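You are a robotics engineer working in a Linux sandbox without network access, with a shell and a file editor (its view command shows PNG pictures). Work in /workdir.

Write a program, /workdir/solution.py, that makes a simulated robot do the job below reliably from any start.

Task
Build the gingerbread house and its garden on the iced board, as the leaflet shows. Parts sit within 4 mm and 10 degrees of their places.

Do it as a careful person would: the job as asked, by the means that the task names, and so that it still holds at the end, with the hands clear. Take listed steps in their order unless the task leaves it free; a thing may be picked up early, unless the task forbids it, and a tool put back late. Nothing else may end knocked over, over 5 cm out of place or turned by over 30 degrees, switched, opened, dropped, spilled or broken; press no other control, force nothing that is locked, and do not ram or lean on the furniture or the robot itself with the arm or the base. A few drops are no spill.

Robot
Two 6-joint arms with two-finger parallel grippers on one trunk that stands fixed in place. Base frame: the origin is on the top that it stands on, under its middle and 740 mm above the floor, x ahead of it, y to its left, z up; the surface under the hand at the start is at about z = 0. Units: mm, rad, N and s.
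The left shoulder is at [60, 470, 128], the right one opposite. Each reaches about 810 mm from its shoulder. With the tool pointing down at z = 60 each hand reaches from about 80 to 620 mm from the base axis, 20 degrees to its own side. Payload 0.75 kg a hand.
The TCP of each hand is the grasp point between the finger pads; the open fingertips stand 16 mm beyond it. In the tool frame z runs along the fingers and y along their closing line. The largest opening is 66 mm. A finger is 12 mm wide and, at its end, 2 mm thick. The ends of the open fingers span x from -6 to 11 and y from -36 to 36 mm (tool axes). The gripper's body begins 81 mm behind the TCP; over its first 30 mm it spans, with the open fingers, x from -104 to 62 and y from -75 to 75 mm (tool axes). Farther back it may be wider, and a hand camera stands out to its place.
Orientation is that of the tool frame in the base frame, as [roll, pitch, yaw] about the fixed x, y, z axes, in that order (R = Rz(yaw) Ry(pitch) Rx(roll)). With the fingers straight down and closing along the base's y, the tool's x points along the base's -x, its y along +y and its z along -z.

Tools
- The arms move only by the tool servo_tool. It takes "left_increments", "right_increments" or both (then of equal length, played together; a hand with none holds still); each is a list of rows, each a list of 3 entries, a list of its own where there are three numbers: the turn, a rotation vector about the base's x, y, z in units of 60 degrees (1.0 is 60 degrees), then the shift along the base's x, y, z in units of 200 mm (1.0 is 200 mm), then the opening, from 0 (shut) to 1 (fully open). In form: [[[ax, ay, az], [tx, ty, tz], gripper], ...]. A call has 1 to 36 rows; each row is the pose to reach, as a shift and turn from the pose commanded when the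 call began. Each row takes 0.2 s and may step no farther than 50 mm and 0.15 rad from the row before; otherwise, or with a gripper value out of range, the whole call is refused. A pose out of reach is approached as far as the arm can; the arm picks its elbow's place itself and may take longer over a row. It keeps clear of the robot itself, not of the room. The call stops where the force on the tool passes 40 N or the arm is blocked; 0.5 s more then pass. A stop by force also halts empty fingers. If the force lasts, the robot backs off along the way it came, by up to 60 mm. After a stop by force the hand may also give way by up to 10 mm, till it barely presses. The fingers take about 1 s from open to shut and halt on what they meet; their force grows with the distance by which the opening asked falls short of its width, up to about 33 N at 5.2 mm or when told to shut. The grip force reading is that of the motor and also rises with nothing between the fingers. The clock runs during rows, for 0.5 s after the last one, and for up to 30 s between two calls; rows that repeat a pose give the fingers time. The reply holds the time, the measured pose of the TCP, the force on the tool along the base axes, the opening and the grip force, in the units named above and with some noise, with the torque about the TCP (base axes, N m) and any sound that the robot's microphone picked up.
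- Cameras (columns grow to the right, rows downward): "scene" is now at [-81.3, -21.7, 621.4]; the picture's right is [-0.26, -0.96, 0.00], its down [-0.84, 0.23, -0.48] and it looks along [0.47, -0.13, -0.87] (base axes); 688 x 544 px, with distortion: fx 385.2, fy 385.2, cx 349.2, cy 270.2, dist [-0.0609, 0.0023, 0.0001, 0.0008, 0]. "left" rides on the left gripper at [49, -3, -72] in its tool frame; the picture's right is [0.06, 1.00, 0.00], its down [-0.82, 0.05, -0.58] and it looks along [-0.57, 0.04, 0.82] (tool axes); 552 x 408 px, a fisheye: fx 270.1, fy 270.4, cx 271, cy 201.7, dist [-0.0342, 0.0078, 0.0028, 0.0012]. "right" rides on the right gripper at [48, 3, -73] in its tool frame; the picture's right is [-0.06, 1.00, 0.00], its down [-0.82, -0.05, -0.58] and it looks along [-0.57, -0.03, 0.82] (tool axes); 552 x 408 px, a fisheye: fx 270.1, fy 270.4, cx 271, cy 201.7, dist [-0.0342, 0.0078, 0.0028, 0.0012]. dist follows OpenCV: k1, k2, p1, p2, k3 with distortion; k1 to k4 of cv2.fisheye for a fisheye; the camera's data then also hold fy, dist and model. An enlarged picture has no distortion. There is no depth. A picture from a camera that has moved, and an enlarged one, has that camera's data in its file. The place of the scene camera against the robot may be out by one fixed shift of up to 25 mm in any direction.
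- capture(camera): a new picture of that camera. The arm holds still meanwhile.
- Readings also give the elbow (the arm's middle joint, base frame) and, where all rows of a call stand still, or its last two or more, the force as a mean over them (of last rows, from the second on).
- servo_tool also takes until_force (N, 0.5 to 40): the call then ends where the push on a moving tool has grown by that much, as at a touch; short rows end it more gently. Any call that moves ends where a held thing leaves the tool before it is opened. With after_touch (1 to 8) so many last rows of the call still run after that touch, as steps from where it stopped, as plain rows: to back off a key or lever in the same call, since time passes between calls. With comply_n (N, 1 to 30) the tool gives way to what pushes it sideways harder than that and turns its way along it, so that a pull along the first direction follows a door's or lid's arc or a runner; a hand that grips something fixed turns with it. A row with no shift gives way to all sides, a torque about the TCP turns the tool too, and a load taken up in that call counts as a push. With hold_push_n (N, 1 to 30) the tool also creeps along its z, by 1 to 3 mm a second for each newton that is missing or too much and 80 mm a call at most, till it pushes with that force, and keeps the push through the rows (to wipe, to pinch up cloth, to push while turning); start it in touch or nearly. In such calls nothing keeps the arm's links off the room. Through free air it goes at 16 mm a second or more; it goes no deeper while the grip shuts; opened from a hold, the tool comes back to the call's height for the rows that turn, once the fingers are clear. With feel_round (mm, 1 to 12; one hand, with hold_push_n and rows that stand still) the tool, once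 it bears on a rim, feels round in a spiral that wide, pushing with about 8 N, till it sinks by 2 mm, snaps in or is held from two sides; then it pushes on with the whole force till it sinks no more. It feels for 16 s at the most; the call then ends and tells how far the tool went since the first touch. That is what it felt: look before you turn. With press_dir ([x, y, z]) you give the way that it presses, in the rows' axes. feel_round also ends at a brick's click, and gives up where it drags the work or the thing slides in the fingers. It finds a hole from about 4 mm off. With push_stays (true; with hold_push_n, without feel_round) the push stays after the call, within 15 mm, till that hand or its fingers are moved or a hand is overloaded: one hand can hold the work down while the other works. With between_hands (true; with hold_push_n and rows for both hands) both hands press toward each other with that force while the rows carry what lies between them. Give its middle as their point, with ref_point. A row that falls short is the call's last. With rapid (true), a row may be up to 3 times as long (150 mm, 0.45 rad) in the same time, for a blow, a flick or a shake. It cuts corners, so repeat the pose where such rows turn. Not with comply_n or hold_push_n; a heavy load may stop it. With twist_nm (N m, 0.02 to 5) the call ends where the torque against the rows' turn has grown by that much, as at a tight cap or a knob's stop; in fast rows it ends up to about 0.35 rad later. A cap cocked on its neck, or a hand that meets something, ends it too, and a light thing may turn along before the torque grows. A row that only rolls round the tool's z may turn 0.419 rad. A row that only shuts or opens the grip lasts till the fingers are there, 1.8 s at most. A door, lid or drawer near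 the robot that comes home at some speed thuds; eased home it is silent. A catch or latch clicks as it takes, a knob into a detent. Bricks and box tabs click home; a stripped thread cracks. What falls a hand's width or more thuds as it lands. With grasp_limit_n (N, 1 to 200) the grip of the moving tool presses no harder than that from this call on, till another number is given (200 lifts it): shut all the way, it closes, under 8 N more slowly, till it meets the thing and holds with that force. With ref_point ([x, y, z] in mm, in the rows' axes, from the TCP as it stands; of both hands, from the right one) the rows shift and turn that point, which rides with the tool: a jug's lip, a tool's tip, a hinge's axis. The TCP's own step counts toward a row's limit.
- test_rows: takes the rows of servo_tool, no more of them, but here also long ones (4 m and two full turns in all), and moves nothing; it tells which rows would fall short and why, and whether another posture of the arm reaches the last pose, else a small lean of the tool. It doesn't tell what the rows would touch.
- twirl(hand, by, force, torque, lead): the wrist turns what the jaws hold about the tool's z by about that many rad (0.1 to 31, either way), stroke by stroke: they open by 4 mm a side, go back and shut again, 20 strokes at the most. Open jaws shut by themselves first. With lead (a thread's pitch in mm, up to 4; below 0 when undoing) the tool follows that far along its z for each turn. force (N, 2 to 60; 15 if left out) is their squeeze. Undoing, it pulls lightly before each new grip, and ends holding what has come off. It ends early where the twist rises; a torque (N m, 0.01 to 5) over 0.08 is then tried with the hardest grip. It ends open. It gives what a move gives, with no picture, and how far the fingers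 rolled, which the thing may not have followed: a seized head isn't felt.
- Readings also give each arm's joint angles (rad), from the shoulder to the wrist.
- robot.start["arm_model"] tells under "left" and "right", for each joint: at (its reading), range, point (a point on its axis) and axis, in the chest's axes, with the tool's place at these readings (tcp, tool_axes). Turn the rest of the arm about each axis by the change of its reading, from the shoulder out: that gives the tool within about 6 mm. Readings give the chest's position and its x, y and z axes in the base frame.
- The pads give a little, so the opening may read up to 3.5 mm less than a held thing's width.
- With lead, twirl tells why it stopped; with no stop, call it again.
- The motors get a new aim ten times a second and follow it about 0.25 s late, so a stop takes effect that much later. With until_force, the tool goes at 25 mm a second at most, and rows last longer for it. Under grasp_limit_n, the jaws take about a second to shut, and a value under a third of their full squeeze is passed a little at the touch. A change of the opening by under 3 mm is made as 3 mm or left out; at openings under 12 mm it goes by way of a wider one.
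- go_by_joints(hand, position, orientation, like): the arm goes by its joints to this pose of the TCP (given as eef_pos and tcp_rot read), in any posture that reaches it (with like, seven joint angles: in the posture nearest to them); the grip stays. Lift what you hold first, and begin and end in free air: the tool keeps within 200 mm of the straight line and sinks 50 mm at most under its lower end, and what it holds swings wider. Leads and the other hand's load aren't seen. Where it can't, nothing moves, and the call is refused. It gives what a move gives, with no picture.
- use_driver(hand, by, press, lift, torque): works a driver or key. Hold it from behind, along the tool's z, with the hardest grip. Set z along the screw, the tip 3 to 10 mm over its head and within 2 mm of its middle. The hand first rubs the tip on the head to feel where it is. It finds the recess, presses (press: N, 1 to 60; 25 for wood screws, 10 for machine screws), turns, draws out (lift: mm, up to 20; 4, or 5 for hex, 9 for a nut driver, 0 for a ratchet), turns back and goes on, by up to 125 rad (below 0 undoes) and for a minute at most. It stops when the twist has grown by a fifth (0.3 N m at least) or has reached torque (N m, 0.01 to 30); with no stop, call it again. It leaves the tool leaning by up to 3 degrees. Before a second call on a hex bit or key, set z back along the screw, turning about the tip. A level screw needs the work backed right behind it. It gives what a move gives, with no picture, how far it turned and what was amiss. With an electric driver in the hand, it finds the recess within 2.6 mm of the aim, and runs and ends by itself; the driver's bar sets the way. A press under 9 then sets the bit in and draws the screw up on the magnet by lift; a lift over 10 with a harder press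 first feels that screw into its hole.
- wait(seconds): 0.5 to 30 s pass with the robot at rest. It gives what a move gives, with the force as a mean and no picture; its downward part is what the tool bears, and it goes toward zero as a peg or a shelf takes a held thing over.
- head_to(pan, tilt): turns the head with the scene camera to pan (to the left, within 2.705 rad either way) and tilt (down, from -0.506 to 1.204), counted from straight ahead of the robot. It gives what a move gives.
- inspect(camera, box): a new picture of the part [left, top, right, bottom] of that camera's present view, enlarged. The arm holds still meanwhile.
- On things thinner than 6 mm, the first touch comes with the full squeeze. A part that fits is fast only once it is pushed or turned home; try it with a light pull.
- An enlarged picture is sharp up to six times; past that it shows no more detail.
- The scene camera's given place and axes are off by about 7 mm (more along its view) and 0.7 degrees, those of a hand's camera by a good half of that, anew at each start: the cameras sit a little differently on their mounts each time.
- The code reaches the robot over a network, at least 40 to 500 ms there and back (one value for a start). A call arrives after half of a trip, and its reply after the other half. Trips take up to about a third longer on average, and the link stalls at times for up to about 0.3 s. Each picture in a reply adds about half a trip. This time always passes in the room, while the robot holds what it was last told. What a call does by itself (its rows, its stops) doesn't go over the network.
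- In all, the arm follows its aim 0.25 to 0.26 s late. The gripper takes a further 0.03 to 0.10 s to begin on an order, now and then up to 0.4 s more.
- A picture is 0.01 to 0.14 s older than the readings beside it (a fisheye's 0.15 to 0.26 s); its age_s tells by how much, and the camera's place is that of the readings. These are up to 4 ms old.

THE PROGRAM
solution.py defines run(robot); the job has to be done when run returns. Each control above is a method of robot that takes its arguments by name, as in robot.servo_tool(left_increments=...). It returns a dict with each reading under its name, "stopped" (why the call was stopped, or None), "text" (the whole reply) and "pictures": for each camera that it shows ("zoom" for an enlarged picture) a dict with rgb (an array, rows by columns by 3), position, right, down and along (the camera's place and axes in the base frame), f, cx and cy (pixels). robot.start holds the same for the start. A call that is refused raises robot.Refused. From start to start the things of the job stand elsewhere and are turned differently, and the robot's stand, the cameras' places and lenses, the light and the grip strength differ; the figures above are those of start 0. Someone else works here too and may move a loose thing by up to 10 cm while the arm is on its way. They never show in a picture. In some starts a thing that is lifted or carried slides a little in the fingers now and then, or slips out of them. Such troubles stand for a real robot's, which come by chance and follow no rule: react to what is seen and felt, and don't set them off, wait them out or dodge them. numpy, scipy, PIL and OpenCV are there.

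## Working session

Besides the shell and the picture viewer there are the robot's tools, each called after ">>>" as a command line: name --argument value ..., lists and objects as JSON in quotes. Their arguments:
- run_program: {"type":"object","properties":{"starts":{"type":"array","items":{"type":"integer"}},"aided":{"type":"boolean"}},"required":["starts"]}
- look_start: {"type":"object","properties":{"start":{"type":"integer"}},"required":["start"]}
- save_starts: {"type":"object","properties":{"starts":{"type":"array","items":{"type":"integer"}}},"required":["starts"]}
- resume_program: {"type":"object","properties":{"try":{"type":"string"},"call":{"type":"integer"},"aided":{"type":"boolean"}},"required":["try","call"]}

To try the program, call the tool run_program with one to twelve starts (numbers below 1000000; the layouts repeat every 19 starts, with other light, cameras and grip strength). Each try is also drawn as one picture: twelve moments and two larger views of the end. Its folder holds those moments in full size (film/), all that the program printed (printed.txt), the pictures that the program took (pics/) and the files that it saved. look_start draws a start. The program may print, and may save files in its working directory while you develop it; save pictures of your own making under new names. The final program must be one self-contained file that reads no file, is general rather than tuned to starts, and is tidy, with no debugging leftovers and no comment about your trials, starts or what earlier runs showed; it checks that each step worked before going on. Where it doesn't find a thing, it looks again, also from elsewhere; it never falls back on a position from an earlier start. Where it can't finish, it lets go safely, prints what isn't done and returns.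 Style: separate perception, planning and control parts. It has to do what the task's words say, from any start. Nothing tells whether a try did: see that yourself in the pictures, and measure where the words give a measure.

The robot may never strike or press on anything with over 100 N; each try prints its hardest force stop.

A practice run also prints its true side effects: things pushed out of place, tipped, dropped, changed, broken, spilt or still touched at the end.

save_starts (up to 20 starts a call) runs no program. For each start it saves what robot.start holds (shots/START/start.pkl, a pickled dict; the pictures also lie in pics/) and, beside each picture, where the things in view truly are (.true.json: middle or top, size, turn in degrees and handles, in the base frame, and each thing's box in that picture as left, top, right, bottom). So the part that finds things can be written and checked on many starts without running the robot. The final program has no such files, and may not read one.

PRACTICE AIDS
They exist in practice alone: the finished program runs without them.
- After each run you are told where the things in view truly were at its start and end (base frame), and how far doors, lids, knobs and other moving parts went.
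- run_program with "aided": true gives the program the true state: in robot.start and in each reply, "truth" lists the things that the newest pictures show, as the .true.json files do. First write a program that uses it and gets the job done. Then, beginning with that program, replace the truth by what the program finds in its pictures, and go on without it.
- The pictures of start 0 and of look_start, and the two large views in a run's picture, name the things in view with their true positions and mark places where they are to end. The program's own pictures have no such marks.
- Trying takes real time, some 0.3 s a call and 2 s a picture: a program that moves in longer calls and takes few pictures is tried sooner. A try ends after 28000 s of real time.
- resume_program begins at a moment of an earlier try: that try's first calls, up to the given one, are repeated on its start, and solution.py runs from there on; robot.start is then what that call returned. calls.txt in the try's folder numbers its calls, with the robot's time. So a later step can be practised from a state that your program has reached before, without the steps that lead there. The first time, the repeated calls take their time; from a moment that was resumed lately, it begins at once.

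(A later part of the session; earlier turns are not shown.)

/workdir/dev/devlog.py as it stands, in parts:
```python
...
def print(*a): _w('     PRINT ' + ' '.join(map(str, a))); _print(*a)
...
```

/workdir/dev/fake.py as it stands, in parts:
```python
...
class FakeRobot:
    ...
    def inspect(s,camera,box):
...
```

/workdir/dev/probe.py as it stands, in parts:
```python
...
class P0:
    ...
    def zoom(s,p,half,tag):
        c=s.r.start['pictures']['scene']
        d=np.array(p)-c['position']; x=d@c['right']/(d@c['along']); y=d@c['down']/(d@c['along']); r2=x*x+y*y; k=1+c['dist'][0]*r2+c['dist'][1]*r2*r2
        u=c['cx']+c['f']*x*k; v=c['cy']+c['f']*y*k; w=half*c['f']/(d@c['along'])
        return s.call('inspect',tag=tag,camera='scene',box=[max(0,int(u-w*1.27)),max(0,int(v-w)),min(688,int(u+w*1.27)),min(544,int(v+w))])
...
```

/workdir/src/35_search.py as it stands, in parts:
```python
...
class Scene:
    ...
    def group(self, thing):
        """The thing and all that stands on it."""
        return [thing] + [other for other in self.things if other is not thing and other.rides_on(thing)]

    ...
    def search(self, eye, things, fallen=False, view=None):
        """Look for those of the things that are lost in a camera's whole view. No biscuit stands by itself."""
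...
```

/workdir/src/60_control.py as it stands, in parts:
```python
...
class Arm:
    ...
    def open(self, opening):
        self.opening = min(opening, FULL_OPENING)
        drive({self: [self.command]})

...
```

View /workdir/v/a.png

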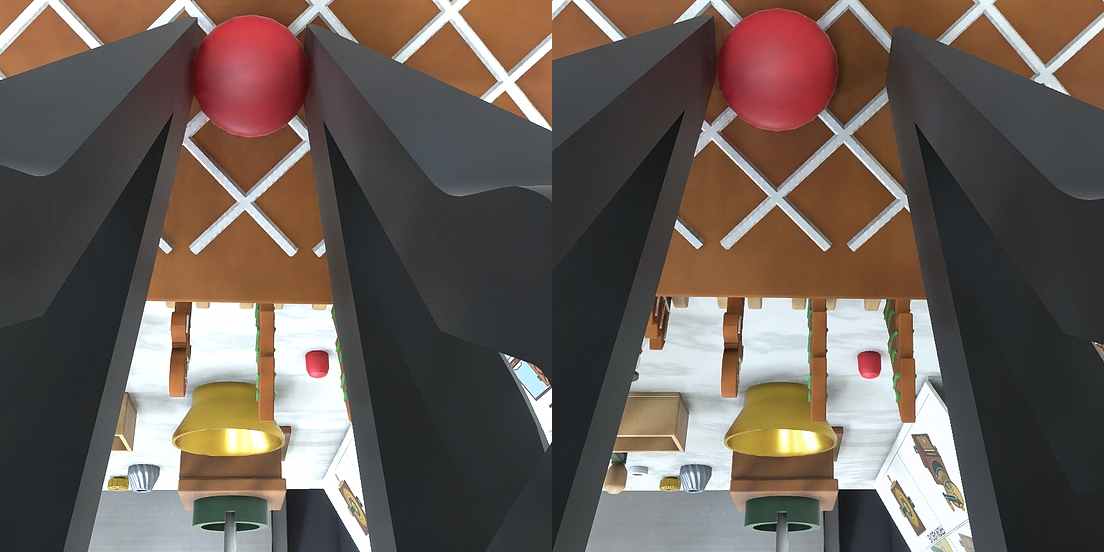

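```bash
cd /workdir; cat > solution.py <<'EOF'
import numpy as np, cv2
def show(tag, r, side='left'):
    t = [(x['name'][:4], x['centre'], x['tilt']) for x in r.get('truth', []) if ('roof' in x['name'] or 'gable' in x['name']) and x['centre'][2] > 60]
    print(tag, r[side + '_eef_pos'], r[side + '_grip_width'], r[side + '_finger_force'], t)
def run(robot):
    show('start', robot.start)
    for w in (21, 27, 35, 45, 60):
        r = robot.servo_tool(left_increments=[[[0, 0, 0], [0, 0, 0], w / 66]]); show('open', r)
        r = robot.inspect(camera='left', box=[170, 140, 380, 295])
        r = robot.inspect(camera='scene', box=[230, 150, 370, 260])
EOF
```

```text
(no output)
```

>>> resume_program --try "028_start106" --call 223 --aided true

```text
start 106: the program ran to its end; ended at 363 s after 15 calls; force stops 0; side effects: ginger roof1 is still touched; picture: runs/031_start106/film.png
truly, at the start (base frame, mm): iced cake board middle [383.0, 62.0, 11.0], turned -91.0 degrees; window gable middle [395.0, 284.0, 62.0], turned -111.0 degrees; door gable middle [356.0, 299.0, 62.0], turned -111.0 degrees; gingerbread wall middle [277.0, 329.0, 40.0], turned -111.0 degrees; gingerbread wall middle [316.0, 314.0, 40.0], turned -111.0 degrees; gingerbread roof middle [152.0, 191.0, 10.0], turned 90.0 degrees; gingerbread roof middle [456.0, 465.0, 10.0], turned -89.0 degrees; gingerbread chimney middle [492.0, 298.0, 20.0], turned 82.0 degrees; gingerbread tree middle [443.0, -131.0, 50.0], turned -92.0 degrees; gingerbread tree middle [485.0, -132.0, 50.0], turned -92.0 degrees; gingerbread man middle [401.0, -129.0, 44.0], turned -92.0 degrees; sugar snowman middle [324.0, -220.0, 24.0], turned 75.0 degrees; gingerbread fence middle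 [317.0, -127.0, 29.0], turned -92.0 degrees; gingerbread fence middle [359.0, -128.0, 29.0], turned -92.0 degrees; red gumdrop middle [487.0, -288.0, 9.0], turned 123.0 degrees; red gumdrop middle [232.0, -92.0, 9.0], turned 124.0 degrees
truly, at the end (base frame, mm): iced cake board middle [383.0, 62.0, 11.0], turned -91.0 degrees; window gable middle [474.0, 60.0, 66.0], turned -91.0 degrees; door gable middle [375.0, 62.0, 65.0], turned -91.0 degrees; gingerbread wall middle [433.0, 104.0, 44.0], turned 179.0 degrees; gingerbread wall middle [432.0, 17.0, 44.0], turned -1.0 degrees; gingerbread roof middle [152.0, 191.0, 10.0], turned 90.0 degrees; gingerbread roof middle [417.0, 101.0, 98.0], turned -91.0 degrees; gingerbread chimney middle [492.0, 298.0, 20.0], turned 82.0 degrees; gingerbread tree middle [443.0, -131.0, 50.0], turned -92.0 degrees; gingerbread tree middle [485.0, -132.0, 50.0], turned -92.0 degrees; gingerbread man middle [401.0, -129.0, 44.0], turned -92.0 degrees; sugar snowman middle [324.0, -220.0, 24.0], turned 75.0 degrees; gingerbread fence middle [317.0, -127.0, 29.0], turned -92.0 degrees; gingerbread fence middle [359.0, -128.0, 29.0], turned -92.0 degrees; red gumdrop middle [487.0, -288.0, 9.0], turned 123.0 degrees; red gumdrop middle [232.0, -92.0, 9.0], turned 124.0 degrees
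start [433.3, 104.4, 111.3] 16.8 4.1 [('wind', [476.0, 61.0, 66.0], 0), ('door', [390.0, 63.0, 66.0], 0), ('ging', [434.0, 100.0, 99.0], 40)]
open [433.4, 104.4, 111.2] 20.9 0.1 [('wind', [476.0, 61.0, 66.0], 0), ('door', [390.0, 62.0, 66.0], 0), ('ging', [433.0, 101.0, 98.0], 40)]
open [433.4, 104.4, 111.2] 26.9 0.0 [('wind', [475.0, 60.0, 66.0], 1), ('door', [388.0, 62.0, 66.0], 2), ('ging', [430.0, 101.0, 98.0], 40)]
open [433.4, 104.4, 111.3] 34.7 0.1 [('wind', [474.0, 60.0, 66.0], 2), ('door', [385.0, 62.0, 66.0], 5), ('ging', [427.0, 101.0, 98.0], 40)]
open [433.4, 104.4, 111.3] 44.9 0.0 [('wind', [474.0, 60.0, 66.0], 2), ('door', [381.0, 62.0, 66.0], 10), ('ging', [423.0, 101.0, 98.0], 40)]
open [433.3, 104.4, 111.3] 59.8 0.1 [('wind', [474.0, 60.0, 66.0], 2), ('door', [375.0, 62.0, 65.0], 18), ('ging', [417.0, 101.0, 98.0], 39)]
```

```bash
cd /workdir; python - <<'EOF'
import cv2,glob,numpy as np
ps=sorted(glob.glob('/workdir/runs/031_start106/pics/*zoom.png'))[-10:]
ims=[cv2.imread(p) for p in ps]
r=lambda im:cv2.resize(im,(500,int(500*im.shape[0]/im.shape[1])))
cv2.imwrite('/workdir/v/a.png',np.vstack([np.hstack([r(ims[i]) for i in (0,4,8)]),np.hstack([r(ims[i]) for i in (1,5,9)])]))
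EOF
```

```text
(no output)
```

View /workdir/v/a.png

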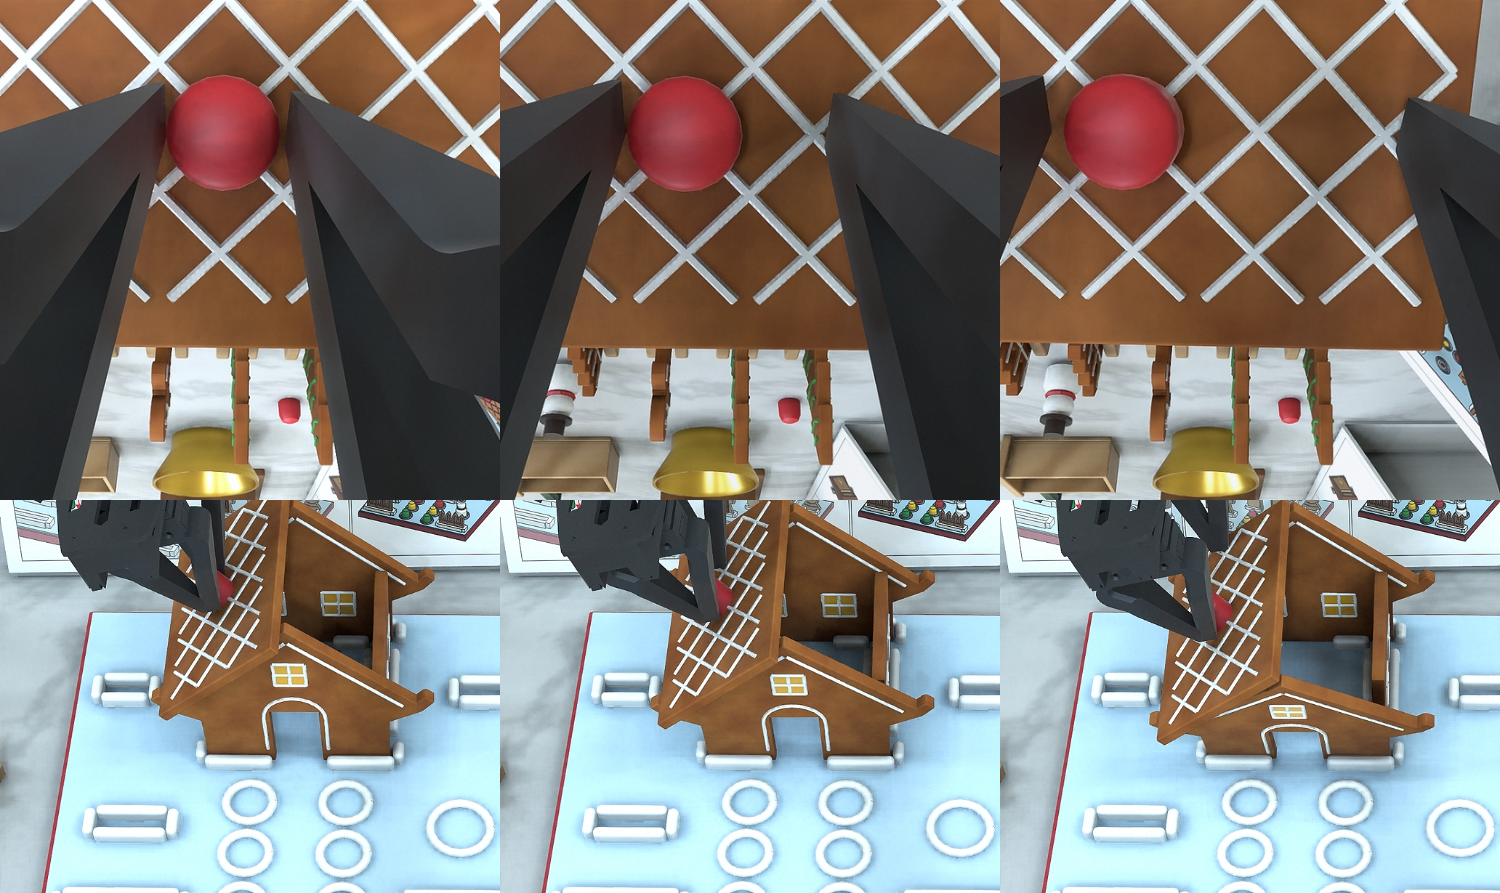

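```bash
cd /workdir; cat > solution.py <<'EOF'
import numpy as np, cv2
def show(tag, r, side='left'):
    t = [(x['name'][:4], x['centre'], x['tilt']) for x in r.get('truth', []) if ('roof' in x['name'] or 'gable' in x['name']) and x['centre'][2] > 60]
    print(tag, r[side + '_eef_pos'], r[side + '_grip_width'], r[side + '_finger_force'], t)
def run(robot):
    show('start', robot.start)
    n = np.array([0, .64, .77]) / 200
    for w, d in ((20.4, 0), (20.4, 10), (27.4, 0), (27.4, 30)):
        r = robot.servo_tool(left_increments=[[[0, 0, 0], (n * d * k / 3).tolist(), w / 66] for k in (1, 2, 3)]); show('open', r)
EOF
grep -n "chimney" runs/028_start103/log.txt | grep "lowered\|plan\|placed" | cut -c1-150
```

```text
314:1055 c382 plan chimney left seat 0.27 [-9.1 -0.  37.8  3.   0.   0.8] 30
328:1103 c400 lowered chimney [ 0.1  0.6 -1.7  0.  -0.1  0.3]
329:1105 c401 lowered chimney [ 0.8  0.8 -0.1  0.1 -0.2  0.3]
332:1114 c406 placed chimney [-0.1  2.9  0.6 -2.2  0.3 -0.6]
340:1125 c410 plan chimney right seat 0.12 [ 1.6 -0.  41.2 -3.1 -0.   0.5] 30
354:1165 c427 lowered chimney [ 0.6  0.6 -0.2  0.1  0.  -0.2]
355:1167 c428 lowered chimney [ 0.1 -0.6  0.3 -0.1  0.2 -0. ]
358:1174 c433 placed chimney [ 0.   0.2  0.6 -0.6  0.1 -0.2]
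```

>>> resume_program --try "028_start106" --call 223 --aided true

```text
start 106: the program ran to its end; ended at 362 s after 4 calls; force stops 0; side effects: none; picture: runs/032_start106/film.png
truly, at the start (base frame, mm): iced cake board middle [383.0, 62.0, 11.0], turned -91.0 degrees; window gable middle [395.0, 284.0, 62.0], turned -111.0 degrees; door gable middle [356.0, 299.0, 62.0], turned -111.0 degrees; gingerbread wall middle [277.0, 329.0, 40.0], turned -111.0 degrees; gingerbread wall middle [316.0, 314.0, 40.0], turned -111.0 degrees; gingerbread roof middle [152.0, 191.0, 10.0], turned 90.0 degrees; gingerbread roof middle [456.0, 465.0, 10.0], turned -89.0 degrees; gingerbread chimney middle [492.0, 298.0, 20.0], turned 82.0 degrees; gingerbread tree middle [443.0, -131.0, 50.0], turned -92.0 degrees; gingerbread tree middle [485.0, -132.0, 50.0], turned -92.0 degrees; gingerbread man middle [401.0, -129.0, 44.0], turned -92.0 degrees; sugar snowman middle [324.0, -220.0, 24.0], turned 75.0 degrees; gingerbread fence middle [317.0, -127.0, 29.0], turned -92.0 degrees; gingerbread fence middle [359.0, -128.0, 29.0], turned -92.0 degrees; red gumdrop middle [487.0, -288.0, 9.0], turned 123.0 degrees; red gumdrop middle [232.0, -92.0, 9.0], turned 124.0 degrees
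truly, at the end (base frame, mm): iced cake board middle [383.0, 62.0, 11.0], turned -91.0 degrees; window gable middle [476.0, 61.0, 66.0], turned -91.0 degrees; door gable middle [390.0, 62.0, 66.0], turned -91.0 degrees; gingerbread wall middle [433.0, 104.0, 44.0], turned 179.0 degrees; gingerbread wall middle [432.0, 17.0, 44.0], turned -1.0 degrees; gingerbread roof middle [152.0, 191.0, 10.0], turned 90.0 degrees; gingerbread roof middle [433.0, 101.0, 98.0], turned -91.0 degrees; gingerbread chimney middle [492.0, 298.0, 20.0], turned 82.0 degrees; gingerbread tree middle [443.0, -131.0, 50.0], turned -92.0 degrees; gingerbread tree middle [485.0, -132.0, 50.0], turned -92.0 degrees; gingerbread man middle [401.0, -129.0, 44.0], turned -92.0 degrees; sugar snowman middle [324.0, -220.0, 24.0], turned 75.0 degrees; gingerbread fence middle [317.0, -127.0, 29.0], turned -92.0 degrees; gingerbread fence middle [359.0, -128.0, 29.0], turned -92.0 degrees; red gumdrop middle [487.0, -288.0, 9.0], turned 123.0 degrees; red gumdrop middle [232.0, -92.0, 9.0], turned 124.0 degrees
start [433.3, 104.4, 111.3] 16.8 4.1 [('wind', [476.0, 61.0, 66.0], 0), ('door', [390.0, 63.0, 66.0], 0), ('ging', [434.0, 100.0, 99.0], 40)]
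open [433.4, 104.4, 111.2] 20.9 0.1 [('wind', [476.0, 61.0, 66.0], 0), ('door', [390.0, 62.0, 66.0], 0), ('ging', [433.0, 101.0, 98.0], 40)]
open [433.8, 107.9, 110.3] 20.9 0.1 [('wind', [476.0, 61.0, 66.0], 0), ('door', [390.0, 62.0, 66.0], 0), ('ging', [433.0, 101.0, 98.0], 40)]
open [432.9, 108.6, 109.4] 27.8 0.1 [('wind', [476.0, 61.0, 66.0], 0), ('door', [390.0, 62.0, 66.0], 0), ('ging', [433.0, 101.0, 98.0], 40)]
open [434.9, 126.9, 124.6] 27.8 0.1 [('wind', [476.0, 61.0, 66.0], 0), ('door', [390.0, 62.0, 66.0], 0), ('ging', [433.0, 101.0, 98.0], 40)]
```

```bash
cd /workdir; cat > solution.py <<'EOF'
import numpy as np, cv2
def show(tag, r, side='left'):
    t = [(x['name'][:4], x['centre'], x['tilt']) for x in r.get('truth', []) if ('roof' in x['name'] or 'chimney' in x['name']) and x['centre'][2] > 60]
    print(tag, r[side + '_eef_pos'], r[side + '_grip_width'], r[side + '_finger_force'], t)
def run(robot):
    show('start', robot.start)
    n = np.array([0, 0, 1]) / 200
    robot.inspect(camera='left', box=[150, 140, 400, 325])
    for w, d in ((24.2, 0), (24.2, 14), (33.2, 0), (33.2, 30)):
        r = robot.servo_tool(left_increments=[[[0, 0, 0], (n * d * k / 3).tolist(), w / 66] for k in (1, 2, 3)]); show('open', r)
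        robot.inspect(camera='left', box=[150, 140, 400, 325])
EOF
```

```text
(no output)
```

>>> resume_program --try "028_start103" --call 401 --aided true

```text
start 103: the program ran to its end; ended at 720 s after 9 calls; force stops 0; side effects: none; picture: runs/033_start103/film.png
truly, at the start (base frame, mm): iced cake board middle [368.0, -36.0, 11.0], turned -92.0 degrees; window gable middle [484.0, 223.0, 62.0], turned -82.0 degrees; door gable middle [442.0, 218.0, 62.0], turned -82.0 degrees; gingerbread wall middle [359.0, 206.0, 40.0], turned -82.0 degrees; gingerbread wall middle [401.0, 212.0, 40.0], turned -82.0 degrees; gingerbread roof middle [241.0, 166.0, 10.0], turned -79.0 degrees; gingerbread roof middle [199.0, 359.0, 10.0], turned 155.0 degrees; gingerbread chimney middle [391.0, 369.0, 20.0], turned 159.0 degrees; gingerbread tree middle [395.0, -242.0, 50.0], turned -90.0 degrees; gingerbread tree middle [437.0, -242.0, 50.0], turned -90.0 degrees; gingerbread man middle [353.0, -242.0, 44.0], turned -90.0 degrees; sugar snowman middle [399.0, -379.0, 24.0], turned 116.0 degrees; gingerbread fence middle [269.0, -242.0, 29.0], turned -90.0 degrees; gingerbread fence middle [311.0, -242.0, 29.0], turned -90.0 degrees; red gumdrop middle [207.0, 59.0, 9.0], turned -149.0 degrees; red gumdrop middle [178.0, -113.0, 9.0], turned 76.0 degrees
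truly, at the end (base frame, mm): iced cake board middle [368.0, -36.0, 11.0], turned -92.0 degrees; window gable middle [461.0, -40.0, 66.0], turned -92.0 degrees; door gable middle [373.0, -36.0, 66.0], turned -92.0 degrees; gingerbread wall middle [418.0, 5.0, 44.0], turned -2.0 degrees; gingerbread wall middle [416.0, -82.0, 44.0], turned -2.0 degrees; gingerbread roof middle [419.0, 2.0, 98.0], turned -92.0 degrees; gingerbread roof middle [415.0, -77.0, 98.0], turned 87.0 degrees; gingerbread chimney middle [421.0, -38.0, 135.0], turned -93.0 degrees; gingerbread tree middle [395.0, -242.0, 50.0], turned -90.0 degrees; gingerbread tree middle [437.0, -242.0, 50.0], turned -90.0 degrees; gingerbread man middle [353.0, -242.0, 44.0], turned -90.0 degrees; sugar snowman middle [399.0, -379.0, 24.0], turned 116.0 degrees; gingerbread fence middle [269.0, -242.0, 29.0], turned -90.0 degrees; gingerbread fence middle [311.0, -242.0, 29.0], turned -90.0 degrees; red gumdrop middle [207.0, 59.0, 9.0], turned -149.0 degrees; red gumdrop middle [178.0, -113.0, 9.0], turned 76.0 degrees
start [418.3, -32.1, 144.6] 20.6 9.1 [('ging', [419.0, 1.0, 98.0], 40), ('ging', [416.0, -77.0, 98.0], 40), ('ging', [420.0, -38.0, 134.0], 2)]
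open [418.0, -32.0, 143.3] 23.8 0.2 [('ging', [419.0, 2.0, 98.0], 40), ('ging', [415.0, -77.0, 98.0], 40), ('ging', [420.0, -38.0, 135.0], 0)]
open [416.3, -31.3, 152.6] 23.8 0.3 [('ging', [419.0, 2.0, 98.0], 40), ('ging', [415.0, -77.0, 98.0], 40), ('ging', [419.0, -38.0, 142.0], 5)]
open [417.4, -31.5, 150.7] 32.9 0.0 [('ging', [419.0, 2.0, 98.0], 40), ('ging', [415.0, -77.0, 98.0], 40), ('ging', [421.0, -38.0, 135.0], 0)]
open [417.5, -31.0, 184.2] 32.9 0.1 [('ging', [419.0, 2.0, 98.0], 40), ('ging', [415.0, -77.0, 98.0], 40), ('ging', [421.0, -38.0, 135.0], 0)]
```

```bash
cd /workdir; python - <<'EOF'
import cv2,glob,numpy as np
ps=sorted(glob.glob('/workdir/runs/033_start103/pics/*zoom.png'))[-5:]
ims=[cv2.imread(p) for p in ps]
r=lambda im:cv2.resize(im,(520,int(520*im.shape[0]/im.shape[1])))
a=np.hstack([r(ims[i]) for i in (0,1,2)])
b=cv2.imread(sorted(glob.glob('/workdir/runs/028_start103/fits/*.jpg'))[0])
import re
n=[l for l in open('/workdir/runs/028_start103/log.txt') if 'locate chimney' in l]
print(''.join(x[:170]+'\n' for x in n[:4]))
k=int(re.search(r'#(\d+)',n[2]).group(1)); b=cv2.imread('/workdir/runs/028_start103/fits/%03d.jpg'%k)
b=cv2.resize(b,(a.shape[1],int(a.shape[1]*b.shape[0]/b.shape[1])))
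cv2.imwrite('/workdir/v/a.png',np.vstack([a,b]))
EOF
```

```text
1063 c386 locate chimney True [ 0.4  0.4 -0.   0.   0.  -0.1] corr [-0.   0.1 -0.1 -0.   0.  -0. ] #136 139/141 ERR [0.4 0.2 0. ] tilt 0/0

1085 c393 locate chimney True [-0.1 -0.9  0.  -2.3  0.3 -0.9] corr [ 0.1  0.8  1.  -0.1 -0.1  0. ] #138 54/68 | 71/99 22/23 73/77 ERR [-0.6 -0.2 -0.4] tilt 2/0

1097 c397 locate chimney True [ 0.4 -0.8 -0.1 -0.5  0.3 -0.4] corr [ 0.1  0.5  0.4  0.2 -0.2  0.1] #140 63/86 | 37/42 11/13 64/65 ERR [-0.4 -1.6  0.2] tilt 0/2

1114 c406 locate chimney True [-0.1  2.9  0.6 -2.2  0.3 -0.6] corr [ 0.3  0.5  0.7  0.2 -0.2 -0. ] #142 138/156 | 57/63 28/30 54/61 ERR [-0.3 -1.2 -0.1] tilt 2/0
```

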